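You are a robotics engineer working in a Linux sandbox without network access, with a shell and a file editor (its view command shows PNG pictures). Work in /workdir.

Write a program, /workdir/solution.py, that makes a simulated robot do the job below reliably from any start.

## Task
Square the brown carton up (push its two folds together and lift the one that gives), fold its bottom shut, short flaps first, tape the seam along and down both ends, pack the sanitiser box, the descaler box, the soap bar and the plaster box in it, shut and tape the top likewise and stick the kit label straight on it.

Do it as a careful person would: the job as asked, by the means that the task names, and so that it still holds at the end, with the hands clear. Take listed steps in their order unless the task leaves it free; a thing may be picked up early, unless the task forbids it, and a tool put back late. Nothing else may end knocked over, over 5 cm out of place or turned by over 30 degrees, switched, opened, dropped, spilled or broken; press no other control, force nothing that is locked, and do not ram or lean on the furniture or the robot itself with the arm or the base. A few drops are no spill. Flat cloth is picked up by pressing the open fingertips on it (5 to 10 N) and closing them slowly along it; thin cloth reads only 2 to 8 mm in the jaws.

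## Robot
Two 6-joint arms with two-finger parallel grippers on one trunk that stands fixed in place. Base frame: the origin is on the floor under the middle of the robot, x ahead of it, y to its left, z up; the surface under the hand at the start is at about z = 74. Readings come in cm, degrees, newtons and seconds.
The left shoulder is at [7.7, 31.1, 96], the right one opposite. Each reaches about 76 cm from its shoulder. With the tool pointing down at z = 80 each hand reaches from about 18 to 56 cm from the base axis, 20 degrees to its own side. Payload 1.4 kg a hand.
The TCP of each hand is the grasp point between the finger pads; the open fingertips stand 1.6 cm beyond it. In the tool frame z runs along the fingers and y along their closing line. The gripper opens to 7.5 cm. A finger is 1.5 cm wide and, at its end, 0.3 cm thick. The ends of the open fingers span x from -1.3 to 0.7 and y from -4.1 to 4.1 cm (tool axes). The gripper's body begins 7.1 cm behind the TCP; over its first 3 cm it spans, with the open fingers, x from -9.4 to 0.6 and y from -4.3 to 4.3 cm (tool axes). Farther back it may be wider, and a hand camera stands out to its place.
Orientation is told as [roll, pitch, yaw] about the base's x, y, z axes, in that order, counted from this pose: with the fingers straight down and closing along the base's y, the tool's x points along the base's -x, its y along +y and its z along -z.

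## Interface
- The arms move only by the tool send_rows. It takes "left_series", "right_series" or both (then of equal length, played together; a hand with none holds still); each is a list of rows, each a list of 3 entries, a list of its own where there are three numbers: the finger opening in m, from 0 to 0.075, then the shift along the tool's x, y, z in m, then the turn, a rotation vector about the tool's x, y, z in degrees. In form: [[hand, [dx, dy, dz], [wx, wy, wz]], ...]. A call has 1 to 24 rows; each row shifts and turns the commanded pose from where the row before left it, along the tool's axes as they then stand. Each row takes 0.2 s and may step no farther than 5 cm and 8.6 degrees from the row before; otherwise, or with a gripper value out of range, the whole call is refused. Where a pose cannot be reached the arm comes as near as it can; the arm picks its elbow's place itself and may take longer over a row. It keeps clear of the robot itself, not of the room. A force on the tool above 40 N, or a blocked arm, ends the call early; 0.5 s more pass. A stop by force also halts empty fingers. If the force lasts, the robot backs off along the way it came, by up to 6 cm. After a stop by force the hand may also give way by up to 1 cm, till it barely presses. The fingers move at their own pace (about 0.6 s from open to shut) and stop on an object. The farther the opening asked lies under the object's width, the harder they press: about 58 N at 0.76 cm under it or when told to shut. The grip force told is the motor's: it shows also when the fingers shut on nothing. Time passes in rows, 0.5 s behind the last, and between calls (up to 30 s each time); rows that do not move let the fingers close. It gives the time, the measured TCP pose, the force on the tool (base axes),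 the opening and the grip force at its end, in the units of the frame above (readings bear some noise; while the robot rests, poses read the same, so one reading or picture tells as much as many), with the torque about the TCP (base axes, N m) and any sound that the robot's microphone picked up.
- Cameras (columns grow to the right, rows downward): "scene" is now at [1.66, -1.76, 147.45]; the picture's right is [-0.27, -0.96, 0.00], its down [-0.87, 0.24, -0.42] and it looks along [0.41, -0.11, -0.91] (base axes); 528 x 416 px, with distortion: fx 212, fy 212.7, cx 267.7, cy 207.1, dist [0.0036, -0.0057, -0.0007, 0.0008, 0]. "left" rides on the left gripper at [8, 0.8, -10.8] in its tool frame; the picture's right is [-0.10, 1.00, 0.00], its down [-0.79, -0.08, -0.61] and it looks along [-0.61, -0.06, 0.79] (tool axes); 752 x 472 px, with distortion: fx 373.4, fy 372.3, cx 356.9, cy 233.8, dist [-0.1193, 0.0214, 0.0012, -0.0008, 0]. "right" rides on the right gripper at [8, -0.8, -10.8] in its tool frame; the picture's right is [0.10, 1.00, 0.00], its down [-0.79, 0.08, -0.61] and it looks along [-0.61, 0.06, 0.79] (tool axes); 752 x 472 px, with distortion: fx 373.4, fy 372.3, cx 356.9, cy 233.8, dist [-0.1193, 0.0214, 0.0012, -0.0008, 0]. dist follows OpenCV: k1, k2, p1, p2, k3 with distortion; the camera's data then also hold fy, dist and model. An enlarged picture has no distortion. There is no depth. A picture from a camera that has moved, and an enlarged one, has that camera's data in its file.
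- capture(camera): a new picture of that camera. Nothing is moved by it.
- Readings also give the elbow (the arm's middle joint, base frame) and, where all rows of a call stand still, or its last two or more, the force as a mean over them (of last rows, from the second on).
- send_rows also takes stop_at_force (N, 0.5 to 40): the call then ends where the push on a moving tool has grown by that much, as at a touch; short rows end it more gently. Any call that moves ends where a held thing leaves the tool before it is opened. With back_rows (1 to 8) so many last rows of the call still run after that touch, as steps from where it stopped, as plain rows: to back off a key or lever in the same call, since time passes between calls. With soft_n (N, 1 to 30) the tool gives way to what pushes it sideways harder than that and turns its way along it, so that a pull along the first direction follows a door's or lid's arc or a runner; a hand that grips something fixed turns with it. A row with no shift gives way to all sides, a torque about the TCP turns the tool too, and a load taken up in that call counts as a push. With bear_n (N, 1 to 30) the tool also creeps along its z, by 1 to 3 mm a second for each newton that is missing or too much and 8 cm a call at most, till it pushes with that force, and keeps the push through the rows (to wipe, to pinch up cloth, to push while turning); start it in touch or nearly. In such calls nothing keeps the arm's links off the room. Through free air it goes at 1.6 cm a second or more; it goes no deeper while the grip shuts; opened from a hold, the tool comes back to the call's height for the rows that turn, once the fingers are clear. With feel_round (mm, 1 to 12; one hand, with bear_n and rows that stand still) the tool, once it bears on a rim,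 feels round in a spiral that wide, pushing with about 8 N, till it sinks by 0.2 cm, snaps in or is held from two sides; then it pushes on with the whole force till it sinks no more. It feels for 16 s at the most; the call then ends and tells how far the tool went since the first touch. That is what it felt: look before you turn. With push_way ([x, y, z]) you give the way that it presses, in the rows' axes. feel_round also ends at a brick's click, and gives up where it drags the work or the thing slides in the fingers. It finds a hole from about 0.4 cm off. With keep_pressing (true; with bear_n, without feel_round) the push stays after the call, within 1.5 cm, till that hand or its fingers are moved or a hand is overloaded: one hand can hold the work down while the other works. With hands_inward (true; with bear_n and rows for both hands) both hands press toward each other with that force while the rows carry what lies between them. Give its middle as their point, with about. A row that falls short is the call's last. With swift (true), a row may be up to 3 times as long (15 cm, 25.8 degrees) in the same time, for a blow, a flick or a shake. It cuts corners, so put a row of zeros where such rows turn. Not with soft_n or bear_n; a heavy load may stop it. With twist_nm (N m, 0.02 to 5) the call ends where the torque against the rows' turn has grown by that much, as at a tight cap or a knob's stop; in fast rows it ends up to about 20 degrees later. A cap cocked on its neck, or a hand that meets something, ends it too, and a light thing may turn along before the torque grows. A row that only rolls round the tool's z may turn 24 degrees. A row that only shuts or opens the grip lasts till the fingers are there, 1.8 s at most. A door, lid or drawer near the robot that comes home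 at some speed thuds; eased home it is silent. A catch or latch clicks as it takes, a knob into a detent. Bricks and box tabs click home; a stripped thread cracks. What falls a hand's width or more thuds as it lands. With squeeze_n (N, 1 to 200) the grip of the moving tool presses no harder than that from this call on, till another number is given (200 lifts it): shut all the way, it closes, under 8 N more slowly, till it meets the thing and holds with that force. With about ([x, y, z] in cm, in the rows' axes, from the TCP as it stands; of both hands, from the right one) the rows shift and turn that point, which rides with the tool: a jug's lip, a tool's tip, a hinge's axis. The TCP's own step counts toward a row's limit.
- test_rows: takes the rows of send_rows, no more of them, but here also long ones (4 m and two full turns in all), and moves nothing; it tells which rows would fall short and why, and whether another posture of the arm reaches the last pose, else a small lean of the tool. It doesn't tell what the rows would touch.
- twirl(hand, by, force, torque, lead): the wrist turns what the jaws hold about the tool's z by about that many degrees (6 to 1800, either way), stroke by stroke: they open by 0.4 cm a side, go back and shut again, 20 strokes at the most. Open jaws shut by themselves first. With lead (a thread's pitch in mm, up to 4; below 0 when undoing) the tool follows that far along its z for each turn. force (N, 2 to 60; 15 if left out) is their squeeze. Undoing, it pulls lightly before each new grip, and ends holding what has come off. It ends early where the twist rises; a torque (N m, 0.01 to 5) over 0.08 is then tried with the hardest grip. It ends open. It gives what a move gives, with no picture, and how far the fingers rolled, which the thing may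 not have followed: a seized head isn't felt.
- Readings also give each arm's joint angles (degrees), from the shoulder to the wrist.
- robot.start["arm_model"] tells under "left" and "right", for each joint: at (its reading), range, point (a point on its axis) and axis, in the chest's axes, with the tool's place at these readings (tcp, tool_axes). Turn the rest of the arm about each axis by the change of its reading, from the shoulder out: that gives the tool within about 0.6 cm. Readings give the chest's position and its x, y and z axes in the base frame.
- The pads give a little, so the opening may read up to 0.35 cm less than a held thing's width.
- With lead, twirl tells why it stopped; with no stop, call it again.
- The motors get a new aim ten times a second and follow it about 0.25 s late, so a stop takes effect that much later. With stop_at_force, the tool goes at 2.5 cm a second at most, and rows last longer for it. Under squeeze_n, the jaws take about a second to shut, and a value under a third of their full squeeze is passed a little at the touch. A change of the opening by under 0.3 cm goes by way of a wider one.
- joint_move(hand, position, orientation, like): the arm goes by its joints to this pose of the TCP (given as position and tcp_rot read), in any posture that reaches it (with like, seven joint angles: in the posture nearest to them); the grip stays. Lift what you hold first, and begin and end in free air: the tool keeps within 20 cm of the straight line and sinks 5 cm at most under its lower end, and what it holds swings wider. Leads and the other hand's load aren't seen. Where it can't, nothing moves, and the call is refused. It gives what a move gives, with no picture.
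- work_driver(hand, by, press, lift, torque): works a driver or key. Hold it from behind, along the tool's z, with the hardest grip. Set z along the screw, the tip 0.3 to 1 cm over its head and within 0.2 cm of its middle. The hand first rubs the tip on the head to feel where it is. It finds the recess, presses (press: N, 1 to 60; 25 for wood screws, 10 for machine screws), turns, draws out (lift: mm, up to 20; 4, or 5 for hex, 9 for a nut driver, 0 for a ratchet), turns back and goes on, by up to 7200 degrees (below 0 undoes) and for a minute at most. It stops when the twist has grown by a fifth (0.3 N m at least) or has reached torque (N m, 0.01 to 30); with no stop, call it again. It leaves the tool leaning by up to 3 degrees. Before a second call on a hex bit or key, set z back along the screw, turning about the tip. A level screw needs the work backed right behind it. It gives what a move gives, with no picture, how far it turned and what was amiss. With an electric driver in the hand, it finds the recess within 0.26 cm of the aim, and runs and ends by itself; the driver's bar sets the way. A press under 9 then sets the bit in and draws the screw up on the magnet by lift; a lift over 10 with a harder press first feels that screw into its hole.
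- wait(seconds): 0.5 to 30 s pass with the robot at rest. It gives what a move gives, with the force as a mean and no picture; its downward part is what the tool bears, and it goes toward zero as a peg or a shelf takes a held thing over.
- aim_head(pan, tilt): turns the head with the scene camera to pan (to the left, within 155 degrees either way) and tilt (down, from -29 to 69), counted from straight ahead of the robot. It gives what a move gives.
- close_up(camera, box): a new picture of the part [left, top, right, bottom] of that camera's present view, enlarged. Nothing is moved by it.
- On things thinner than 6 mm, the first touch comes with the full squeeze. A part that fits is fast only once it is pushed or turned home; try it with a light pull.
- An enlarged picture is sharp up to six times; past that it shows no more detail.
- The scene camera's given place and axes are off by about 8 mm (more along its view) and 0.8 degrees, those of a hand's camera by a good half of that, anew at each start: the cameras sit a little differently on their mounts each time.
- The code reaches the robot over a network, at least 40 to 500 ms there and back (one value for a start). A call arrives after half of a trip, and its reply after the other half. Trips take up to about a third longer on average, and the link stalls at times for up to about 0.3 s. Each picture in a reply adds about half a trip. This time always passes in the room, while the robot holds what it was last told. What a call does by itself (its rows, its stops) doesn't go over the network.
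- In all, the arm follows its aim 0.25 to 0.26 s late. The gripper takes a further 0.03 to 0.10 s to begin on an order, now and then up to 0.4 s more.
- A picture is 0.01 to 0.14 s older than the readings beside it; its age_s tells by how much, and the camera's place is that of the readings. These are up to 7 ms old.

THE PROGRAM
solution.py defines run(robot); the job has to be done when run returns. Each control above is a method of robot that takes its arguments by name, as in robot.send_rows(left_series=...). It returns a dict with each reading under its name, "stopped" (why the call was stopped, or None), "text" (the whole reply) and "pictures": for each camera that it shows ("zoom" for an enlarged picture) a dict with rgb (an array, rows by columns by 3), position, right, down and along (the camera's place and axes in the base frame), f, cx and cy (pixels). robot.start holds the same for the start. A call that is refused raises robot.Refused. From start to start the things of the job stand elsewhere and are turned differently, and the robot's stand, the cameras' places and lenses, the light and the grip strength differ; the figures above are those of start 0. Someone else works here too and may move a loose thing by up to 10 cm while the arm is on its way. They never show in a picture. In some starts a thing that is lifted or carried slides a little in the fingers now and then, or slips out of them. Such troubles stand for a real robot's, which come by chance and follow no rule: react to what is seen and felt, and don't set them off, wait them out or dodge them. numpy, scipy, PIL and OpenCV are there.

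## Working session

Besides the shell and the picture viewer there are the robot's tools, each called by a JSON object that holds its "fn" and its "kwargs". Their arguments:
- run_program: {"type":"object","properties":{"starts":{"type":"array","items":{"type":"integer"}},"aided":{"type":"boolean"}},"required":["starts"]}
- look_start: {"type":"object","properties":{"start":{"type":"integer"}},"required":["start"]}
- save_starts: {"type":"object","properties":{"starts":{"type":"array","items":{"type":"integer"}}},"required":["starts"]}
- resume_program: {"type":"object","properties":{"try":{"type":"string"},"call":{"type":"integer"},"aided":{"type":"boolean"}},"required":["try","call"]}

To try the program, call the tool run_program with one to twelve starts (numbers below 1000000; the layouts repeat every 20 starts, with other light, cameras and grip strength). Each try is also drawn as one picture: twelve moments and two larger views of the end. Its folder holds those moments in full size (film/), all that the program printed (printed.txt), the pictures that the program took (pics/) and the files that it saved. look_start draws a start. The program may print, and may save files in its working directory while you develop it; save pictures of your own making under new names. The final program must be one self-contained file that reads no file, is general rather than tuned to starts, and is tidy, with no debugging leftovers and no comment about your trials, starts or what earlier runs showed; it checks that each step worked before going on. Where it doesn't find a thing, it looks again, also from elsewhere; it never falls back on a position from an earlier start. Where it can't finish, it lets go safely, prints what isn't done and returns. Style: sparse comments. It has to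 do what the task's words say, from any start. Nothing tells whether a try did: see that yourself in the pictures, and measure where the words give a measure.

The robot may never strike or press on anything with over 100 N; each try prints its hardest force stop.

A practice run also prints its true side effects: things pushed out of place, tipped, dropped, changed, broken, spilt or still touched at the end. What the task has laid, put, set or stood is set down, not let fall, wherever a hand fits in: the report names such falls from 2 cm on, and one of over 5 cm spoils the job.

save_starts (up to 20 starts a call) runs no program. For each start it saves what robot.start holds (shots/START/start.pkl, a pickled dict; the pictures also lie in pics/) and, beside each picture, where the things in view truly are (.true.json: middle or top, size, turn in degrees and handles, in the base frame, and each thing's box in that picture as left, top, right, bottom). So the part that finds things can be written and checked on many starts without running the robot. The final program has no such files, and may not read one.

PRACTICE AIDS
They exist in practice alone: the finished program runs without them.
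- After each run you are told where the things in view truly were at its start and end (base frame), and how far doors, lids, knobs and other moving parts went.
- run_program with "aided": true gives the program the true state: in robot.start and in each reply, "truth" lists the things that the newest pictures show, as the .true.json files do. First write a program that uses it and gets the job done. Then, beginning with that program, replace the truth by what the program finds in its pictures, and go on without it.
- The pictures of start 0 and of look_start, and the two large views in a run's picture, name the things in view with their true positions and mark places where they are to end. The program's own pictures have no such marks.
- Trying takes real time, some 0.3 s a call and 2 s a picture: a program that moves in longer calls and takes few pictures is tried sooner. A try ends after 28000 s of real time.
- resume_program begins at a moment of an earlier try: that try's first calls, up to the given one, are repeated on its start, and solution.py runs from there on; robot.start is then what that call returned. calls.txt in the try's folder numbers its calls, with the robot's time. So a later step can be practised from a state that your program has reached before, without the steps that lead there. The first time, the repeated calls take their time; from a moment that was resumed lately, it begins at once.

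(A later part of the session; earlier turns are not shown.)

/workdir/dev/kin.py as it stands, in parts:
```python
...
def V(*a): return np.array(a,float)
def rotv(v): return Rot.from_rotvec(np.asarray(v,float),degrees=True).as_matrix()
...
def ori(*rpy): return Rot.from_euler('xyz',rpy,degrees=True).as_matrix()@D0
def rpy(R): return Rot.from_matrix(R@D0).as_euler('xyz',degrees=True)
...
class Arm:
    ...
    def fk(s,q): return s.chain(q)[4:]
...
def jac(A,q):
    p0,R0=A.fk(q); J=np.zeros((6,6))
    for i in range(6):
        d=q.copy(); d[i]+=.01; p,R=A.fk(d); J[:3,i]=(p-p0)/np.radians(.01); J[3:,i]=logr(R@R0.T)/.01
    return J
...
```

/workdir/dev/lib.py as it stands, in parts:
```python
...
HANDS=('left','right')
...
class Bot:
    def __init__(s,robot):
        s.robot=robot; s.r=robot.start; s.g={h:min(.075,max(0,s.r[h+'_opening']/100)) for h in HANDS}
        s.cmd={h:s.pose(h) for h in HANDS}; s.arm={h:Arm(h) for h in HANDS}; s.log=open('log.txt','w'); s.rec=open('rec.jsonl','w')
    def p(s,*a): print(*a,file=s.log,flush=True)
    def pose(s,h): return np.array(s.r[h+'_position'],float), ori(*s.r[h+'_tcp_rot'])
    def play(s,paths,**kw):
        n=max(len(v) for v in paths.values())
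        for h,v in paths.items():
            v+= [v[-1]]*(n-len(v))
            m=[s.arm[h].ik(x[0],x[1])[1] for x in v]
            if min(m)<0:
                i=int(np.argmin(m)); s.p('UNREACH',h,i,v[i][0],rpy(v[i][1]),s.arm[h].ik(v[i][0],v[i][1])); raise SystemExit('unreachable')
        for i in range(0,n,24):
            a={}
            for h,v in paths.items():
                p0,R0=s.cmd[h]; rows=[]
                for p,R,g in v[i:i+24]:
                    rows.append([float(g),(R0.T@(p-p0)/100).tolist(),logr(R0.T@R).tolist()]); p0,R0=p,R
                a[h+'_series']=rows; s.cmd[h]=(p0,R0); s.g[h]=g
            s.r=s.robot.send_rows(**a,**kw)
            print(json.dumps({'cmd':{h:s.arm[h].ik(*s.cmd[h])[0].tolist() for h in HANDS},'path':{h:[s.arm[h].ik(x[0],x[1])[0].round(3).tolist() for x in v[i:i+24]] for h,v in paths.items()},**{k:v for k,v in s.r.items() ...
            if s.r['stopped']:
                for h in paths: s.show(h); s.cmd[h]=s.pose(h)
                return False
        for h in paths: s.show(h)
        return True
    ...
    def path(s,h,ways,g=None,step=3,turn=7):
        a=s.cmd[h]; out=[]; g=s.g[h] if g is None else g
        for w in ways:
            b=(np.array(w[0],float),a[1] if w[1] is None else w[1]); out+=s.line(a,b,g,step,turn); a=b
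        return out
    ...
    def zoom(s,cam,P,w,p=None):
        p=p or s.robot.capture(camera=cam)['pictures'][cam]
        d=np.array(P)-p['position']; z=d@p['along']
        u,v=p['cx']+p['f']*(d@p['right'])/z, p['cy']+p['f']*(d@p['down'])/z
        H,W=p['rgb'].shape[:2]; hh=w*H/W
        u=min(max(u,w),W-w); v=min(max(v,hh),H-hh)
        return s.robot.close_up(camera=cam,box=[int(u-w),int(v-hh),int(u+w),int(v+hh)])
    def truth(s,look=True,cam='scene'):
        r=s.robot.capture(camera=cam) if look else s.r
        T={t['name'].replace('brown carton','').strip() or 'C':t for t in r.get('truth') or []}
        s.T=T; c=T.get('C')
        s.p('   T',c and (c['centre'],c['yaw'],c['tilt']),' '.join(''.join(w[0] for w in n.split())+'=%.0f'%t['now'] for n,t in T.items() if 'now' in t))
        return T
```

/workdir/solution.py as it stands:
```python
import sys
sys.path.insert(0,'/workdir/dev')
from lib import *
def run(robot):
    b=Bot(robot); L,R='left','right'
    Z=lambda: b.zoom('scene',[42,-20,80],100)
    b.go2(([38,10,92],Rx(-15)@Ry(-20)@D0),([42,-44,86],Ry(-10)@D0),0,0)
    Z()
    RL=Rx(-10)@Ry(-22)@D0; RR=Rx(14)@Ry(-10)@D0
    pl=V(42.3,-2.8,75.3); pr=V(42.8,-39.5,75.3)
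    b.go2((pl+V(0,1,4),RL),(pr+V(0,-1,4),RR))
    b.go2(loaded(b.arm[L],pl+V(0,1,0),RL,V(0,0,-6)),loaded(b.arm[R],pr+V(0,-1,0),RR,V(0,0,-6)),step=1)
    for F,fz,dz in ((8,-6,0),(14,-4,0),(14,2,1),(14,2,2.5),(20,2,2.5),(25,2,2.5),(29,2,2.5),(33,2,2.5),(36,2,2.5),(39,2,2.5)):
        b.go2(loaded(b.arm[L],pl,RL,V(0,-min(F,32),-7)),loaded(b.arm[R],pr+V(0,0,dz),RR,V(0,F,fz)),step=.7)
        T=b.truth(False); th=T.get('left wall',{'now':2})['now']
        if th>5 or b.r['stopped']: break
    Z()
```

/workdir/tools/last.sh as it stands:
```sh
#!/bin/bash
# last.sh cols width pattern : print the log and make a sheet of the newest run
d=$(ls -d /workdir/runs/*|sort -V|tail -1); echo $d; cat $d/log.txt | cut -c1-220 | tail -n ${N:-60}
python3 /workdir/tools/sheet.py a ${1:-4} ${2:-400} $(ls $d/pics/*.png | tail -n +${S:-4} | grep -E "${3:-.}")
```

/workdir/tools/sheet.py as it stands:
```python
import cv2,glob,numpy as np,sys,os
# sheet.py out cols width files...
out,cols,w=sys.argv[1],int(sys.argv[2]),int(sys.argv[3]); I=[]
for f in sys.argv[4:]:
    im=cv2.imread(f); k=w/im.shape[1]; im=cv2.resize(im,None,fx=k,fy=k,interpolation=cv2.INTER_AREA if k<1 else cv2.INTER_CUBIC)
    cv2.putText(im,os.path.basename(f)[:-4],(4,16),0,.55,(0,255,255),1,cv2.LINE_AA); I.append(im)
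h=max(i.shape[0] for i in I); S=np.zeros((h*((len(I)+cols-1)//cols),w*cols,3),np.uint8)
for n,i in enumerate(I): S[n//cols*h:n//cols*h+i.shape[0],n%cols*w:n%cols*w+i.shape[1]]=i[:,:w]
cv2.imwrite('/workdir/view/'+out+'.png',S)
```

View /workdir/start0/pics/000_scene.png

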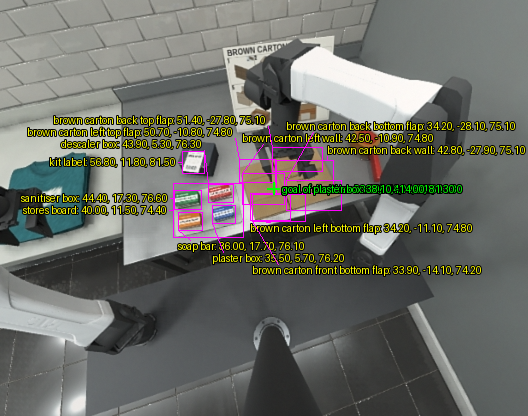

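```bash
cd /workdir; ls view pics start0/pics; for r in 011 012 013 014 015; do echo == $r; cat runs/${r}_start0/log.txt | cut -c1-200 | tail -25; done
```

```text
pics:

start0/pics:
000_left.json
000_left.png
000_right.json
000_right.png
000_scene.json
000_scene.png

view:
a.png
m0.png
m1.png
m2.png
m3.png
== 011
L 75.9 cmd [42.3 -1.9 75.3] [-27. -20.  10.] err [-0.57  0.45 -0.05] [ 1.1  1.2 -0. ] F [0.7, -0.8, -0.1] o 0.03  
R 75.9 cmd [ 42.8 -39.6  75.3] [ -0. -10.  -0.] err [0.11 0.8  0.38] [ 1.7 -0.4  0.1] F [-1.2, 0.1, 0.7] o 0.01  
== lean 0 0
   T ([43.4, -13.6, 74.2], -90.0, 0) lw=2 lbf=0 bw=178 fbf=0 ltf=0 bbf=0 btf=0 ftf=0
L 77.6 cmd [42.3 -1.5 79.3] [ -0. -22.  -0.] err [0.15 0.23 0.64] [-0.8 -0.   0.5] F [-1.1, 2.2, 0.2] o 0.03  
R 77.6 cmd [ 42.8 -40.2  79.3] [ -0. -10.  -0.] err [-0.41  0.73 -1.24] [1.5 1.  0. ] F [0.1, 0.3, -1.0] o 0.01  
L 79.9 cmd [40.7 -0.2 73.2] [  3. -18.  -1.] err [0.51 0.23 3.01] [-0.1 -1.   0.5] F [-2.1, 2.0, 8.3] o 0.04  
R 79.9 cmd [ 41.7 -39.9  74.1] [ 1. -8. -0.] err [0.58 0.4  1.47] [ 0.7 -1.4 -0. ] F [-1.7, 1.3, 7.8] o 0.01  
L 82.1 cmd [41.3 -6.8 74.6] [ -9. -21.   1.] err [0.64 3.27 1.65] [ 6.1 -1.   1.2] F [-2.1, 5.6, 5.8] o 0.01  
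R 82.1 cmd [ 40.8 -35.   74. ] [ 9. -6. -0.] err [ 1.58 -3.9   1.53] [-7.  -3.3 -0.8] F [0.1, -8.3, 9.9] o 0.01  
   T ([43.4, -13.8, 74.2], -91.0, 0) lw=2 lbf=0 bw=178 ltf=0 fbf=0 bbf=0 ftf=0 btf=0
L 84.3 cmd [ 41.5 -12.4  77.3] [-21. -23.   3.] err [-0.18  1.6   0.13] [2.6 0.6 0.5] F [-1.8, 2.4, 1.6] o 0.0  
R 84.3 cmd [ 39.8 -31.2  74.3] [17. -3. -0.] err [ 2.71 -5.42  1.19] [-11.2  -5.8  -1.1] F [-0.5, -9.9, 8.6] o 0.01  
   T ([43.7, -12.7, 74.2], -91.0, 0) lw=2 lbf=0 fbf=0 bw=178 ltf=0 ftf=0 bbf=0 btf=0
L 86.6 cmd [ 41.  -17.7  80.8] [-34. -25.   4.] err [-0.09  1.56 -0.56] [3.4 0.8 0.7] F [-2.4, 3.4, -0.3] o 0.0  
R 86.6 cmd [ 38.5 -27.6  75. ] [25. -0. -1.] err [ 1.09 -1.37  0.27] [-2.9 -3.1  0.1] F [0.5, -1.9, 0.8] o 0.01  
   T ([41.9, -4.6, 74.2], -94.0, 0) bw=178 bbf=0 btf=0 fbf=0 lw=2 ftf=0 lbf=0 ltf=0
L 87.8 cmd [ 41.  -17.7  80.8] [-34. -25.   4.] err [-0.06  1.34 -0.41] [2.7 0.7 0.6] F [-1.3, 1.9, -0.7] o 0.0  
R 87.8 cmd [ 39.6 -27.8  76. ] [24. -2. -1.] err [ 0.04 -1.21 -0.66] [-2.5 -0.9  0. ] F [-0.1, -2.8, -0.9] o 0.01  
   T ([41.9, -4.5, 74.2], -94.0, 0) bw=178 bbf=0 btf=0 fbf=0 lw=2 ftf=0 lbf=0 ltf=0
L 88.8 cmd [ 41.  -17.7  80.8] [-34. -25.   4.] err [-0.06  1.33 -0.41] [2.7 0.7 0.6] F [-2.0, 1.3, 0.5] o 0.0  
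R 88.8 cmd [ 40.1 -27.9  76.5] [24. -4. -1.] err [-0.42 -1.15 -1.03] [-2.3  0.3 -0.1] F [-0.9, -2.8, -1.0] o 0.01  
   T ([41.9, -4.5, 74.2], -94.0, 0) bw=178 bbf=0 btf=0 fbf=0 lw=2 ftf=0 lbf=0 ltf=0
L 94.2 cmd [42.3 -2.  75.3] [  0. -22.  -0.] err [ 0.34 -2.98  1.22] [-5.7 -1.6 -1. ] F [0.6, -3.8, 4.3] o 0.0  
R 94.2 cmd [ 42.8 -39.7  75.3] [ -0. -10.   0.] err [-2.42  4.75  0.07] [11.1  5.2  0.4] F [-2.4, 6.7, 6.2] o 0.01  
== 012
R 2.6 cmd [ 36. -37.  88.] [ -0. -30.   0.] err [-0.47  0.07  0.41] [-0.2  1.  -1.6] F [0.0, 0.0, 1.2] o 7.46  
R 4.2 cmd [ 37.  -38.   77.5] [ -0. -50.   0.] err [-1.31  0.42 -0.79] [ 1.1  4.3 -0.3] F [0.4, 1.1, -0.1] o 7.46  
R 7.1 cmd [ 37.  -21.   77.5] [ -0. -50.   0.] err [0.3  0.29 0.49] [ 0.7 -1.1  1.9] F [-1.3, 0.3, 0.6] o 7.46  
R 10.0 cmd [37.  -5.  77.5] [  0. -50.  10.] err [0.37 0.41 0.8 ] [ 1.5 -1.2  0.8] F [-0.9, -1.1, 0.7] o 7.46  
R 13.9 cmd [ 34. -18.  78.] [ 0. 20.  0.] err [ 0.6   0.07 -0.17] [-0.3 -2.7 -0.3] F [-2.6, -1.2, 0.9] o 7.46  
R 17.0 cmd [ 40. -38.  78.] [ 0. 15. -0.] err [0.29 0.37 0.48] [-0.2 -1.7 -1.4] F [-2.4, -0.2, 0.5] o 7.46  
R 21.5 cmd [ 38. -12. 100.] [ -0. -70.  50.] err [ 0.16 -0.46 -0.58] [-1.4  1.6 -0.9] F [1.3, 0.3, 0.6] o 7.46  
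R 26.6 cmd [ 38. -12. 100.] [ 90. -25. -40.] err [-0.07  0.24 -0.3 ] [-1.7 -0.4  0.6] F [1.3, 0.4, 2.7] o 0.02  
R 30.9 cmd [ 38. -12. 100.] [-90. -65. 140.] err [ 0.25 -0.02  0.05] [1.3 1.4 0.2] F [3.1, 0.2, -1.0] o 0.02  
== 013
L 3.6 cmd [38. 10. 92.] [-16. -19.   5.] err [-0.94  0.57 -0.13] [ 0.2  1.4 -1.3] F [-1.6, 0.5, 0.0] o 0.03  
R 3.6 cmd [ 42. -44.  86.] [ -0. -10.  -0.] err [-0.68  0.15  0.37] [-0.2  0.8 -0.8] F [-1.5, 1.4, 0.1] o 0.01  
L 6.5 cmd [42.3 -1.8 79.3] [-21. -21.   8.] err [-0.86  0.72 -0.18] [ 1.   1.5 -0.9] F [-1.1, 1.5, -0.2] o 0.03  
R 6.5 cmd [ 42.8 -40.5  79.3] [22. -9. -4.] err [-0.4   0.1   0.29] [-1.1  0.9 -0.2] F [-2.6, 2.0, 0.9] o 0.01  
L 8.9 cmd [40.3  0.2 72.8] [-16. -17.   6.] err [ 0.84 -0.66  2.46] [-1.7 -1.3 -0.2] F [-1.2, 1.9, 7.8] o 0.03  
R 8.9 cmd [ 42.1 -40.8  73.9] [21. -8. -3.] err [0.64 0.26 1.33] [ 0.4 -1.4 -0.2] F [0.5, -0.2, 4.2] o 0.01  
L 11.2 cmd [40.5 -5.4 74.7] [-26. -18.   6.] err [0.74 3.34 0.78] [ 5.6 -0.5  2.2] F [0.4, -0.6, -0.1] o 0.03 stopped in row 6 (left hand): the force on the tool passed its limit at 40 N (the readings
R 11.2 cmd [ 40.9 -35.8  74.5] [29. -4. -4.] err [ 1.47 -2.73  0.7 ] [-5.1 -3.6 -0. ] F [-0.3, -0.6, 0.9] o 0.01 stopped in row 6 (left hand): the force on the tool passed its limit at 40 N (the readi
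   T ([42.6, -13.7, 74.2], -90.0, 0) lw=2 lbf=0 bw=178 ltf=0 fbf=0 bbf=0 btf=0 ftf=0
== 014
L 3.6 cmd [38. 10. 92.] [-16. -19.   5.] err [-1.09  0.59 -0.24] [ 0.5  1.7 -1.4] F [-1.9, 0.7, -0.4] o 0.03  
R 3.6 cmd [ 42. -44.  86.] [ -0. -10.  -0.] err [-0.77  0.19  0.33] [-0.2  0.8 -0.9] F [-1.7, 1.4, 0.0] o 0.01  
L 6.7 cmd [42.3 -1.8 79.3] [-21. -21.   8.] err [-0.52  0.5  -0.07] [ 0.6  1.1 -0.7] F [-0.6, 1.3, -0.2] o 0.03  
R 6.7 cmd [ 42.8 -40.5  79.3] [22. -9. -4.] err [-0.31  0.21  0.44] [-0.5  0.6 -0.2] F [-2.6, 2.0, 1.2] o 0.01  
L 9.2 cmd [40.3  0.2 72.8] [-16. -17.   6.] err [ 0.82 -0.68  2.45] [-1.8 -1.5 -0.2] F [-1.4, 2.1, 9.2] o 0.03  
R 9.2 cmd [ 42.1 -40.8  73.9] [21. -8. -3.] err [0.35 0.34 1.3 ] [ 0.7 -0.6 -0.2] F [-0.5, 0.3, 4.3] o 0.01  
L 12.1 cmd [40.2 -2.3 73.1] [-19. -17.   6.] err [0.75 1.56 2.11] [ 1.8 -0.7  0.7] F [-4.7, 8.6, 12.9] o 0.03  
R 12.1 cmd [ 42.  -38.1  74.8] [25. -7. -4.] err [ 0.56 -1.89  0.47] [-3.  -1.4 -0.2] F [0.7, -5.1, 5.9] o 0.01  
   T ([42.5, -13.9, 74.2], -89.0, 0) lw=2 lbf=0 bw=178 ltf=0 bbf=0 fbf=0 btf=0 ftf=0
L 15.7 cmd [40.5 -5.4 74.7] [-26. -18.   6.] err [0.62 4.17 0.81] [6.9 0.5 2.6] F [-0.6, 0.5, 1.1] o 0.03 stopped in row 12 (left hand): the force on the tool passed its limit at 40 N (the readings ar
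R 15.7 cmd [ 41.1 -35.7  75. ] [30. -4. -4.] err [ 0.8  -1.89  0.3 ] [-3.8 -2.3 -0. ] F [-0.3, -1.1, -0.3] o 0.01 stopped in row 12 (left hand): the force on the tool passed its limit at 40 N (the rea
   T ([42.9, -12.8, 74.2], -91.0, 0) lw=2 lbf=0 bw=178 fbf=0 ltf=0 bbf=0 btf=0 ftf=0
== 015
R 8.8 cmd [ 42.  -40.6  74. ] [14. -8. -2.] err [0.48 0.22 1.36] [ 0.  -1.2  0.4] F [-1.3, -0.1, 5.0] o 0.01  
L 11.6 cmd [40.9 -6.2 74.8] [-17. -20.   4.] err [0.19 3.64 0.62] [6.8 0.6 1.7] F [-3.1, 8.6, 7.5] o 0.03  
R 11.6 cmd [ 40.8 -35.5  74.4] [22. -5. -3.] err [ 1.51 -2.32  0.91] [-4.2 -3.4 -0.6] F [-0.3, -5.5, 5.0] o 0.01  
   T ([42.6, -13.3, 74.2], -89.0, 0) lw=2 lbf=0 bw=178 ltf=0 fbf=0 bbf=0 btf=0 ftf=0
L 13.8 cmd [ 41.1 -10.2  76.9] [-26. -21.   4.] err [-0.03  7.38 -1.44] [14.3  2.6  4.1] F [-3.9, 15.7, 10.5] o 0.03  
R 13.8 cmd [ 40.1 -32.6  75.4] [28. -2. -3.] err [ 2.2  -5.04 -0.03] [-10.4  -5.3  -0.5] F [-0.1, -11.2, 3.3] o 0.01  
   T ([42.6, -13.3, 74.2], -89.0, 0) lw=2 lbf=0 bw=178 ltf=0 fbf=0 bbf=0 btf=0 ftf=0
L 15.4 cmd [ 41.1 -10.2  76.9] [-26. -21.   4.] err [-0.03  7.38 -1.44] [14.3  2.6  4. ] F [-3.6, 15.2, 9.5] o 0.03  
R 15.4 cmd [ 40.9 -32.5  77.7] [29. -4. -4.] err [ 1.37 -5.1  -1.9 ] [-11.1  -3.8  -0.3] F [0.7, -9.7, -1.6] o 0.01  
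   T ([42.6, -13.3, 74.3], -89.0, 0) lw=2 lbf=0 bw=178 ltf=0 fbf=0 bbf=0 btf=0 ftf=0
L 16.9 cmd [ 41.1 -10.2  76.9] [-26. -21.   4.] err [-0.03  7.37 -1.43] [14.3  2.6  4. ] F [-2.7, 15.8, 9.9] o 0.03  
R 16.9 cmd [ 41.  -32.5  79.2] [29. -4. -4.] err [ 1.24 -5.06 -1.83] [-11.   -3.4  -0.3] F [0.6, -9.2, -1.0] o 0.01  
   T ([42.5, -13.3, 74.7], -89.0, 3) lw=2 lbf=0 bw=178 ltf=0 fbf=0 bbf=0 btf=0 ftf=0
L 19.1 cmd [ 40.9 -14.   79.5] [-35. -22.   5.] err [ 0.15 10.92 -3.94] [21.9  4.3  7. ] F [-5.3, 20.3, 9.5] o 0.03  
R 19.1 cmd [ 40.  -29.8  80. ] [35. -1. -4.] err [ 2.21 -7.59 -2.39] [-16.7  -6.2  -0.1] F [0.8, -14.3, -1.3] o 0.01  
   T ([42.5, -13.3, 74.8], -89.0, 4) lw=2 lbf=0 bw=178 ltf=0 fbf=0 bbf=0 btf=0 ftf=0
L 21.1 cmd [ 40.4 -16.9  81.9] [-42. -23.   4.] err [ 0.57 13.69 -6.25] [28.1  5.5  9.8] F [-2.4, 26.7, 9.9] o 0.03  
R 21.1 cmd [ 39.2 -27.6  80.8] [40.  2. -4.] err [ 3.07 -9.56 -3.2 ] [-21.6  -8.8   0.3] F [1.0, -19.2, -0.1] o 0.01  
   T ([42.5, -13.3, 74.8], -89.0, 4) lw=2 lbf=0 bw=178 ltf=0 fbf=0 bbf=0 btf=0 ftf=0
L 22.9 cmd [ 39.8 -19.1  83.9] [-48. -24.   4.] err [ 1.15 15.7  -8.26] [32.9  6.2 12.3] F [-3.2, 29.4, 9.5] o 0.03  
R 22.9 cmd [ 38.6 -26.   81.6] [44.  5. -4.] err [  3.72 -11.02  -3.87] [-25.2 -11.    0.8] F [0.7, -21.9, -0.2] o 0.01  
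   T ([42.5, -13.3, 74.8], -89.0, 4) lw=2 lbf=0 bw=178 ltf=0 fbf=0 bbf=0 btf=0 ftf=0
L 25.1 cmd [ 39.2 -20.6  85.5] [-52. -24.   4.] err [  1.92  17.97 -10.07] [38.4  6.3 14.3] F [-0.2, 0.3, 3.7] o 0.03 stopped in row 4 (left hand): the arm was blocked (hand on something outside); the
R 25.1 cmd [ 38.  -24.5  82.4] [47.  7. -4.] err [  4.38 -13.3   -4.59] [-30.3 -13.4   1.2] F [-0.9, -1.5, -0.5] o 0.01 stopped in row 4 (left hand): the arm was blocked (hand on something outside); t
   T ([42.6, -13.3, 74.9], -89.0, 4) lw=2 lbf=0 bw=178 ltf=0 fbf=0 bbf=0 btf=0 ftf=0
```

```bash
cd /workdir; mkdir -p src; cat > src/a_kin.py <<'EOF'
from collections import namedtuple

import cv2
import numpy as np
from scipy import ndimage, optimize
from scipy.spatial.transform import Rotation

LEFT, RIGHT = HANDS = ('left', 'right')
X, Y, Z = np.eye(3)
ZERO = np.zeros(3)
DOWN = np.diag([-1.0, 1.0, -1.0])


class Trouble(Exception):
    """A step did not work."""


def vec(*values):
    return np.array(values, float)


def unit(v):
    return np.asarray(v, float) / np.linalg.norm(v)


def norm(v):
    return float(np.linalg.norm(v))


def wrap(angle, period=360.0):
    return (angle + period / 2) % period - period / 2


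def sin(angle):
    return np.sin(np.radians(angle))


def cos(angle):
    return np.cos(np.radians(angle))


def bearing(v):
    return float(np.degrees(np.arctan2(v[1], v[0])))


def rot(rotvec):
    return cv2.Rodrigues(np.radians(np.asarray(rotvec, float)))[0]


def rotvec(R):
    return Rotation.from_matrix(R).as_rotvec(degrees=True)


def Rx(angle):
    return rot(angle * X)


def Ry(angle):
    return rot(angle * Y)


def Rz(angle):
    return rot(angle * Z)


def frame(z, x):
    z = unit(z)
    x = unit(x - z * np.dot(x, z))
    return np.column_stack([x, np.cross(z, x), z])


# ---------------------------------------------------------------- arms

class Arm:
    """Kinematics and compliance of one arm (cm, degrees, newtons)."""

    LOW = vec(-148, -88, 2, -88, 2, -118)
    HIGH = vec(173, 118, 175, 88, 178, 118)
    UPPER, FORE, LINK, BEND = 26.4, 25.23, 7.4, 13.76
    TIP = vec(4.45, 0, 16.63)
    STIFFNESS = np.radians(vec(8000, 8000, 8000, 1000, 1000, 1000))
    FRICTION = vec(0.2, 1.15, 1.15, 0.85, 0.85, 0.85)

    def __init__(self, name):
        self.side = 1 if name == RIGHT else -1
        self.base = vec(6, -30 * self.side, 96)

    def chain(self, q):
        """Shoulder, elbow, two wrist joints, TCP and the tool's axes."""
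        out = vec(cos(q[0]), self.side * sin(q[0]), 0)
        points = [self.base + 2 * out]
        pitch = q[1] + q[2] + q[3]
        for length, angle in (self.UPPER, q[1]), (self.FORE, q[1] + q[2] - self.BEND), (self.LINK, pitch):
            points.append(points[-1] + length * (out * sin(angle) + Z * cos(angle)))
        R = Rz(self.side * q[0]) @ Ry(pitch - 180) @ Rx(self.side * (90 - q[4])) @ Rz(-self.side * q[5]) @ DOWN
        return points + [points[-1] + R @ self.TIP], R

    def pose(self, q):
        points, R = self.chain(q)
        return points[-1], R

    def solve(self, p, R):
        """Joint angles for a pose and the room left to the limits (below 0: out of reach)."""
        wrist = p - R @ self.TIP - self.base
        azimuth = bearing(wrist)
        M = Rz(-azimuth) @ R @ DOWN
        pitch = (np.degrees(np.arctan2(M[0, 2], M[2, 2])) + 240) % 360 - 60
        lean = -np.degrees(np.arcsin(np.clip(M[1, 2], -1, 1)))
        roll = np.degrees(np.arctan2(M[1, 0], M[1, 1]))
        r = np.hypot(*wrist[:2]) - 2 - self.LINK * sin(pitch)
        h = wrist[2] - self.LINK * cos(pitch)
        span = np.hypot(r, h)
        a, b = self.UPPER, self.FORE
        elbow = np.degrees(np.arccos(np.clip((span ** 2 - a * a - b * b) / (2 * a * b), -1, 1)))
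        shoulder = np.degrees(np.arctan2(r, h) - np.arctan2(b * sin(elbow), a + b * cos(elbow)))
        elbow += self.BEND
        q = vec(self.side * azimuth, shoulder, elbow, pitch - shoulder - elbow, 90 - self.side * lean, -self.side * roll)
        return q, min((q - self.LOW).min(), (self.HIGH - q).min(), 4 * (a + b - span - 0.5))

    def jacobian(self, q):
        (_, *points), R = self.chain(q)
        out = vec(cos(q[0]), self.side * sin(q[0]), 0)
        across = np.cross(Z, out)
        pitch = q[1] + q[2] + q[3]
        lean = self.side * (out * cos(pitch) - Z * sin(pitch))
        axes = [self.side * Z, across, across, across, lean, self.side * R[:, 2]]
        pivots = [self.base, self.base + 2 * out, points[0], points[1], points[2], points[2]]
        return np.array([np.r_[np.cross(a, points[-1] - o), a] for a, o in zip(axes, pivots)]).T

    def deflection(self, q, load):
        """How far the joints' aims must lead for the tool to exert this force and torque."""
        return self.jacobian(q).T @ load / self.STIFFNESS

    def load(self, q, deflection):
        return np.linalg.lstsq(self.jacobian(q).T, deflection * self.STIFFNESS, rcond=1e-4)[0]
EOF
cat > src/b_motion.py <<'EOF'


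Way = namedtuple('Way', 'p R force torque grip', defaults=(None, ZERO, ZERO, None))


class Hand:
    """What one hand was last told: the pose it should have and the command that leads it there."""

    def __init__(self, name, reading):
        self.name = name
        self.arm = Arm(name)
        self.grip = float(np.clip(reading[name + '_opening'], 0, 7.5))
        self.read(reading)
        self.rest()

    def read(self, reading):
        self.p = vec(*reading[self.name + '_position'])
        self.R = Rotation.from_euler('xyz', reading[self.name + '_tcp_rot'], degrees=True).as_matrix() @ DOWN
        self.force = vec(*reading[self.name + '_force'])
        self.opening = reading[self.name + '_opening']
        self.q = self.arm.solve(self.p, self.R)[0]

    def rest(self):
        self.goal = Way(self.p, self.R)
        self.command = (self.p, self.R)
        self.lead = np.zeros(6)

    def complete(self, way, before):
        return Way(np.asarray(way.p, float), before.R if way.R is None else way.R, np.asarray(way.force, float),
                   np.asarray(way.torque, float), self.grip if way.grip is None else way.grip)

    def commands(self, ways):
        """Commanded poses for these ways, with the joints' give and friction allowed for."""
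        arm, lead, out = self.arm, self.lead, []
        last = arm.solve(self.goal.p, self.goal.R)[0]
        for way in ways:
            q, room = arm.solve(way.p, way.R)
            if room < -2:
                raise Trouble(f'the {self.name} hand cannot reach {way.p.round()}')
            lead = np.clip(lead + 3 * (q - last), np.minimum(lead, -arm.FRICTION), np.maximum(lead, arm.FRICTION))
            aim = q + lead + arm.deflection(q, np.r_[way.force, way.torque])
            aim = np.clip(aim, arm.LOW + 0.5, arm.HIGH - 0.5)
            aim[2] = max(aim[2], arm.BEND + 8)
            out.append((way, arm.pose(aim), lead))
            last = q
        return out


def between(a, b, t):
    return Way(a.p + t * (b.p - a.p), a.R @ rot(t * rotvec(a.R.T @ b.R)), a.force + t * (b.force - a.force),
               a.torque + t * (b.torque - a.torque), b.grip)


class Body:
    """The robot with both hands."""

    def __init__(self, robot):
        self.robot = robot
        self.hands = {name: Hand(name, robot.start) for name in HANDS}
        self.left, self.right = self.hands[LEFT], self.hands[RIGHT]
        self.reply = robot.start

    def call(self, control, **arguments):
        self.reply = getattr(self.robot, control)(**arguments)
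        for hand in self.hands.values():
            if hand.name + '_position' in self.reply:
                hand.read(self.reply)
        return self.reply

    def move(self, step=3.0, hold=0, **tracks):
        """Leads the hands named through their ways, in step with each other. False if a stop ended it."""
        options = {key: tracks.pop(key) for key in list(tracks) if key not in HANDS}
        tracks = {name: [ways] if isinstance(ways, Way) else list(ways) for name, ways in tracks.items()}
        dense = {name: [] for name in tracks}
        last = {name: self.hands[name].goal for name in tracks}
        for i in range(max(map(len, tracks.values()))):
            goal = {name: self.hands[name].complete(ways[min(i, len(ways) - 1)], last[name])
                    for name, ways in tracks.items()}
            count = 1 + int(max(max(norm(goal[n].p - last[n].p), norm(rotvec(last[n].R.T @ goal[n].R)) / 2,
                                    norm(goal[n].force - last[n].force) / 2) for n in tracks) / step)
            for name in tracks:
                dense[name] += [between(last[name], goal[name], (k + 1) / count) for k in range(count)]
                self.hands[name].grip = goal[name].grip
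            last = goal
        return self.play({name: self.hands[name].commands(ways + ways[-1:] * hold) for name, ways in dense.items()},
                         **options)

    def play(self, plans, **options):
        rows = {name: [] for name in plans}
        pose = {name: self.hands[name].command for name in plans}
        for entries in zip(*plans.values()):
            steps = {name: (entry[1][0] - pose[name][0], rotvec(pose[name][1].T @ entry[1][1]))
                     for name, entry in zip(plans, entries)}
            parts = 1 + int(max(max(norm(shift) / 4.9, norm(turn) / 8.4) for shift, turn in steps.values()))
            for name, (way, _, lead) in zip(plans, entries):
                shift, turn = steps[name][0] / parts, steps[name][1] / parts
                for _ in range(parts):
                    p, R = pose[name]
                    pose[name] = (p + shift, R @ rot(turn))
                    rows[name].append(([way.grip / 100, (R.T @ shift / 100).tolist(), turn.tolist()],
                                       way, pose[name], lead))
        for first in range(0, len(rows[next(iter(plans))]), 24):
            batch = {name: entries[first:first + 24] for name, entries in rows.items()}
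            reply = self.call('send_rows', **{name + '_series': [e[0] for e in entries]
                                              for name, entries in batch.items()}, **options)
            for name, entries in batch.items():
                hand = self.hands[name]
                _, hand.goal, hand.command, hand.lead = entries[-1]
            if reply['stopped']:
                for name in batch:
                    self.hands[name].rest()
                return False
        return True

    def settle(self, *names, within=0.2, tries=2):
        """In free air: takes out what friction has left between the hands and their goals."""
        for _ in range(tries):
            off = [hand for hand in map(self.hands.get, names) if norm(hand.p - hand.goal.p) > within]
            if not off:
                break
            for hand in off:
                error = hand.arm.solve(hand.goal.p, hand.goal.R)[0] - hand.q
                lag = hand.lead + error
                limit = hand.arm.FRICTION
                lead = np.where(lag * np.sign(error) > 0.6 * limit, lag, np.sign(error) * limit)
                hand.lead = np.where(abs(error) > 0.1, np.clip(lead, -3 * limit, 3 * limit), hand.lead)
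            self.move(hold=1, **{hand.name: hand.goal._replace(grip=None) for hand in off})

    def set_grip(self, name, opening, **options):
        return self.move(hold=3, **{name: self.hands[name].goal._replace(grip=opening)}, **options)
EOF
cat > dev/dbg.py <<'EOF'
# development only: logging wrapper round the program's classes
import json, glob, numpy as np
np.set_printoptions(precision=2,suppress=True,linewidth=190)
def load(ns):
    for f in sorted(glob.glob('/workdir/src/*.py')): exec(compile(open(f).read(),f,'exec'),ns)
    Body,rotvec=ns['Body'],ns['rotvec']
    log=open('log.txt','w'); rec=open('rec.jsonl','w')
    def P(*a): print(*a,file=log,flush=True)
    play=Body.play
    def play2(s,plans,**o):
        ok=play(s,plans,**o); r=s.reply
        for n,pl in plans.items():
            h=s.hands[n]; w=pl[-1][0]
            print(json.dumps({'h':n,'q':h.q.tolist(),'goal':h.arm.solve(w.p,w.R)[0].tolist(),'cmd':h.arm.solve(*pl[-1][1])[0].tolist(),'F':w.force.tolist(),'ok':ok}),file=rec,flush=True)
            if ns.get('VERBOSE',True) or not ok: P(n[0].upper(),r['clock'],w.p.round(1),'err',(h.p-w.p).round(1),rotvec(h.R@w.R.T).round(),'F',h.force.round(),'o',h.opening,(r['stopped'] or '')[:70],[l for l in r['text'].split('\n') if 'sound' in l or 'heard' in l] or '')
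        return ok
    Body.play=play2
    def zoom(s,P_,w,cam='scene'):
        p=s.robot.start['pictures'].get(cam) if cam=='scene' and not hasattr(s,'view') else None
        p=p or getattr(s,'view',None) if cam=='scene' else s.robot.capture(camera=cam)['pictures'][cam]
        if p is None: p=s.view=s.robot.capture(camera=cam)['pictures'][cam]
        d=np.array(P_)-p['position']; z=d@p['along']
        u,v=p['cx']+p['f']*(d@p['right'])/z, p['cy']+p['f']*(d@p['down'])/z
        H,W=p['rgb'].shape[:2]; hh=w*H/W
        u=min(max(u,w),W-w); v=min(max(v,hh),H-hh)
        return s.call('close_up',camera=cam,box=[int(u-w),int(v-hh),int(u+w),int(v+hh)])
    def truth(s,show=True):
        T={t['name'].replace('brown carton','').strip() or 'C':t for t in s.reply.get('truth') or []}
        c=T.get('C')
        if show: P('   T',c and (c['centre'],c['yaw'],c['tilt']),' '.join(''.join(w[0] for w in n.split())+'=%.0f'%t['now'] for n,t in T.items() if 'now' in t))
        return T
    Body.zoom=zoom; Body.truth=truth; ns['P']=P
EOF
cat > tools/dry.py <<'EOF'
import sys,pickle,runpy,os,json,numpy as np
sys.path.insert(0,'/workdir/dev')
from kin import *
class Mock:
    Refused=RuntimeError
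    def __init__(s,st):
        s.start=st; s.r=dict(st); s.c={h:(V(*st[h+'_position']),ori(*st[h+'_tcp_rot'])) for h in('left','right')}
    def send_rows(s,left_series=None,right_series=None,**kw):
        s.r=dict(s.r)
        for h,rows in(('left',left_series),('right',right_series)):
            if not rows: continue
            p,R=s.c[h]
            for g,d,w in rows:
                assert np.linalg.norm(d)<=.05 and np.linalg.norm(w)<=8.6 and 0<=g<=.075,(g,d,w)
                p=p+R@np.array(d)*100; R=R@rotv(w)
            s.c[h]=(p,R); s.r[h+'_position']=p.tolist(); s.r[h+'_tcp_rot']=rpy(R).tolist(); s.r[h+'_opening']=g*100
        s.r['stopped']=None
        return s.r
    def __getattr__(s,n): return lambda **k: s.r
a=sys.argv[1]
st=pickle.load(open(f'/workdir/shots/{a}/start.pkl' if a.isdigit() else a,'rb'))
if a.isdigit(): st['truth']=json.load(open(f'/workdir/shots/{a}/pics/000_scene.true.json'))['things']
os.makedirs('/tmp/dry',exist_ok=True); os.chdir('/tmp/dry')
runpy.run_path('/workdir/solution.py')['run'](Mock(st)); print('dry ok')
EOF
cat > /tmp/t.py <<'EOF'
import sys; sys.path.insert(0,'/workdir/dev'); import kin, dbg, os
os.chdir('/tmp'); dbg.load(globals())
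for n in HANDS:
    A=Arm(n); B=kin.Arm(n)
    for i in range(3):
        q=np.random.uniform([-50,0,40,-60,20,-100],[50,50,120,60,160,100])
        p,R=A.pose(q); print(abs(p-B.fk(q)[0]).max(),abs(A.solve(p,R)[0]-q).max(),abs(A.jacobian(q)-kin.jac(B,q)).max(axis=0))
EOF
python3 /tmp/t.py
```

```text
0.0 4.263256414560601e-14 [0. 0. 0. 0. 0. 0.]
7.105427357601002e-15 1.4210854715202004e-14 [0. 0. 0. 0. 0. 0.]
7.105427357601002e-15 4.263256414560601e-14 [0. 0. 0. 0. 0. 0.]
0.0 2.842170943040401e-14 [0. 0. 0. 0. 0. 0.]
1.4210854715202004e-14 1.4210854715202004e-14 [0. 0. 0. 0. 0. 0.]
8.881784197001252e-16 4.263256414560601e-14 [0. 0. 0. 0. 0. 0.]
```

```bash
cd /workdir; cat > solution.py <<'EOF'
import sys
sys.path.insert(0,'/workdir/dev')
import dbg; dbg.load(globals())
def tip(p,R,F=ZERO,g=None): return Way(vec(*p)-1.6*R[:,2],R,vec(*F),ZERO,g)
def run(robot):
    b=Body(robot)
    Zm=lambda: b.zoom([40,-18,80],90)
    RL=Rx(-20)@Ry(-15)@DOWN
    RR=frame(vec(sin(24),0,-cos(24)),Y)
    b.move(left=[tip((38,10,92),RL,g=0),tip((41,-9,80),RL,g=0)],right=[tip((34,-22,94),Rz(-45)@Ry(-15)@DOWN,g=0),tip((28.5,-28,79),RR,g=0)])
    b.settle(LEFT,RIGHT)
    Zm(); b.truth()
    b.move(left=tip((41,-9,75),RL,(0,0,-8)),right=tip((28.5,-28,74),RR,(0,0,-2)),step=1)
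    b.move(right=tip((30.1,-28,74),RR,(3,0,-1)),step=.5); b.truth(); Zm()
    for a in (10,20,35,50,70):
        b.move(right=tip((37.5-7.4*cos(a),-28,74+7.4*sin(a)),RR,(3*cos(a),0,0)),step=.5); b.truth()
        if a in(20,50): Zm()
    b.move(right=tip((37,-28,79),RR),step=.5); b.truth(); Zm()
    b.move(right=tip((32,-28,77),RR),step=1); b.truth()
    b.call('wait',seconds=3); b.truth(); Zm()
EOF
python3 tools/dry.py 0
```

```text
dry ok
```

{"fn": "run_program", "kwargs": {"starts": [0], "aided": true}}

```text
start 0: the program ran to its end; ended at 30 s after 19 calls; force stops 0; side effects: kit carton left is still touched; picture: runs/016_start0/film.png
truly, at the start (base frame, cm): brown carton middle [42.5, -13.9, 74.2], turned -89.0 degrees; sanitiser box middle [44.4, 17.3, 76.6], turned -95.0 degrees; brown carton inside top [38.1, -14.0, 81.3], turned -89.0 degrees; descaler box middle [43.9, 5.3, 76.3], turned -90.0 degrees; soap bar middle [36.0, 17.7, 76.1], turned -95.0 degrees; plaster box middle [35.5, 5.7, 76.2], turned -90.0 degrees; kit label middle [56.8, 11.8, 81.5], turned -113.0 degrees; brown carton left bottom flap middle [34.2, -11.1, 74.8], turned to 0.0 degrees (shut 90.0, open 0.0); brown carton front bottom flap middle [33.9, -14.1, 74.2], turned to 0.0 degrees (shut 90.0, open 0.0); brown carton left wall middle [42.5, -10.9, 74.8], turned to 2.0 degrees (shut 90.0, open 0.0); brown carton back bottom flap middle [34.2, -28.1, 75.1], turned to 0.0 degrees (shut 90.0, open 0.0); brown carton back wall middle [42.8, -27.9, 75.1], turned to 178.0 degrees (shut 90.0, open 0.0); brown carton left top flap middle [50.7, -10.8, 74.8], turned to 0.0 degrees (shut 90.0, open 0.0); brown carton front top flap middle [51.2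, -13.8, 74.2], turned to 0.0 degrees (shut 90.0, open 0.0); brown carton back top flap middle [51.4, -27.8, 75.1], turned to 0.0 degrees (shut 90.0, open 0.0); stores board middle [40.0, 11.5, 74.4], turned -93.0 degrees
truly, at the end (base frame, cm): sanitiser box middle [44.4, 17.3, 76.6], turned -95.0 degrees; brown carton inside top [38.2, -14.3, 81.3], turned -89.0 degrees; descaler box middle [43.9, 5.3, 76.3], turned -90.0 degrees; soap bar middle [36.0, 17.7, 76.1], turned -95.0 degrees; plaster box middle [35.5, 5.7, 76.2], turned -90.0 degrees; kit label middle [56.8, 11.8, 81.5], turned -113.0 degrees; brown carton back bottom flap middle [34.3, -28.4, 75.0], turned to 0.0 degrees (shut 90.0, open 0.0); brown carton left wall middle [42.6, -11.2, 74.8], turned to 2.0 degrees (shut 90.0, open 0.0); brown carton left bottom flap middle [34.4, -11.4, 74.8], turned to 0.0 degrees (shut 90.0, open 0.0); brown carton front bottom flap middle [34.0, -14.4, 74.2], turned to 0.1 degrees (shut 90.0, open 0.0); brown carton back wall middle [42.9, -28.2, 75.1], turned to 178.0 degrees (shut 90.0, open 0.0); brown carton left top flap middle [50.8, -11.1, 74.8], turned to 0.0 degrees (shut 90.0, open 0.0); brown carton front top flap middle [51.3, -14.1, 74.2], turned to -0.0 degrees (shut 90.0, open 0.0); stores board middle [40.0, 11.5, 74.4], turned -93.0 degrees; brown carton back top flap middle [51.5, -28.1, 75.1], turned to 0.0 degrees (shut 90.0, open 0.0); label feeder middle [60.3, 10.3, 77.7], turned -113.0 degrees
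truly, parts that move: brown carton left bottom flap turns from 90 (shut) to 0 (open) degrees: 0 at the start, 0 to 0 on the way, 0 at the end; brown carton front bottom flap turns from 90 (shut) to 0 (open) degrees: 0 at the start, 0 to 0.1 on the way, 0.1 at the end; brown carton left wall turns from 90 (shut) to 0 (open) degrees: 2 at the start, 2 to 2 on the way, 2 at the end; brown carton back bottom flap turns from 90 (shut) to 0 (open) degrees: 0 at the start, 0 to 0 on the way, 0 at the end; brown carton back wall turns from 90 (shut) to 0 (open) degrees: 178 at the start, 178 to 178 on the way, 178 at the end; brown carton left top flap turns from 90 (shut) to 0 (open) degrees: 0 at the start, 0 to 0 on the way, 0 at the end; brown carton front top flap turns from 90 (shut) to 0 (open) degrees: 0 at the start, 0 to 0 on the way, -0 at the end; brown carton back top flap turns from 90 (shut) to 0 (open) degrees: 0 at the start, 0 to 0 on the way, 0 at the end
```

```bash
cd /workdir; tools/last.sh 3 500
```

```text
/workdir/runs/016_start0
L 5.4 [40.6 -8.5 81.5] err [-0.1  0.2 -0.1] [0. 0. 0.] F [-2.  2.  0.] o 0.03  
R 5.4 [ 27.8 -28.   80.5] err [-1.6  0.2 -0.9] [0. 4. 0.] F [1. 1. 1.] o 0.01  
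L 6.6 [40.6 -8.5 81.5] err [ 0.3 -0.1  0.2] [-0. -0.  0.] F [-1.  2. -0.] o 0.03  
R 6.6 [ 27.8 -28.   80.5] err [ 1.3 -0.1  0.9] [ 0. -3. -0.] F [ 0.  0. -0.] o 0.01  
L 8.1 [40.6 -8.5 81.5] err [-0.   0.  -0.1] [ 0. -0. -0.] F [-1.  0.  1.] o 0.03  
R 8.1 [ 27.8 -28.   80.5] err [-0.9  0.1 -0.7] [-0.  2.  0.] F [-0. -0.  1.] o 0.01  
   T ([42.5, -13.9, 74.2], -89.0, 0) lw=2 bbf=0 lbf=0 fbf=0 ltf=0 ftf=0 bw=178 btf=0
L 10.5 [40.6 -8.5 76.5] err [-1.6  1.6 -0.3] [ 3.  3. -1.] F [-1.  4. 15.] o 0.03  
R 10.5 [ 27.8 -28.   75.5] err [-2.   0.1 -0.9] [-1.  4.  1.] F [ 0. -0.  2.] o 0.01  
R 12.1 [ 29.4 -28.   75.5] err [-2.6 -0.1 -1. ] [-0.  6. -0.] F [-10.  -3.   7.] o 0.01  
   T ([42.5, -14.0, 74.2], -89.0, 0) lw=2 lbf=0 bbf=0 fbf=0 ltf=0 ftf=0 bw=178 btf=0
R 14.0 [ 29.6 -28.   76.7] err [-1.7 -0.3 -0.8] [-1.  4. -1.] F [-3. -1. -4.] o 0.01  
   T ([42.6, -14.0, 74.2], -89.0, 0) lw=2 lbf=0 bbf=0 fbf=0 ltf=0 ftf=0 bw=178 btf=0
R 15.5 [ 29.9 -28.   78. ] err [ 2.6 -0.9  1.3] [-2. -6. -2.] F [ 0.  0. -2.] o 0.01  
   T ([42.6, -14.0, 74.2], -89.0, 0) bbf=0 lw=2 lbf=0 fbf=0 bw=178 ltf=0 ftf=0 btf=0
R 17.5 [ 30.8 -28.   79.7] err [ 2.3 -0.7  1.3] [-1. -5. -2.] F [-1. -0. -2.] o 0.01  
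   T ([42.6, -14.1, 74.2], -89.0, 0) lw=2 bbf=0 lbf=0 fbf=0 bw=178 ltf=0 ftf=0 btf=0
R 19.1 [ 32.1 -28.   81.1] err [ 1.7 -0.7  1. ] [-1. -4. -2.] F [ 0. -1. -2.] o 0.01  
   T ([42.6, -14.1, 74.2], -89.0, 0) lw=2 lbf=0 bbf=0 fbf=0 bw=178 ltf=0 ftf=-0 btf=0
R 21.5 [ 34.3 -28.   82.4] err [ 0.9 -0.4  0.4] [-1. -2. -1.] F [-1.  0.  0.] o 0.01  
   T ([42.6, -14.1, 74.2], -89.0, 0) lw=2 lbf=0 bbf=0 fbf=0 bw=178 ltf=0 ftf=-0 btf=0
R 23.6 [ 36.3 -28.   80.5] err [ 0.2 -0.3 -0. ] [-0.  0. -1.] F [-2. -1.  0.] o 0.01  
   T ([42.6, -14.1, 74.2], -89.0, 0) lw=2 bbf=0 lbf=0 bw=178 fbf=0 ltf=0 ftf=-0 btf=0
R 26.0 [ 31.3 -28.   78.5] err [-0.6  0.2 -0.2] [-0.  1.  0.] F [ 1.  1. -1.] o 0.01  
   T ([42.6, -14.2, 74.2], -89.0, 0) bbf=0 lw=2 lbf=0 fbf=0 ltf=0 bw=178 ftf=-0 btf=0
   T ([42.7, -14.2, 74.2], -89.0, 0) bbf=0 lw=2 lbf=0 fbf=0 bw=178 ltf=0 ftf=-0 btf=0
```

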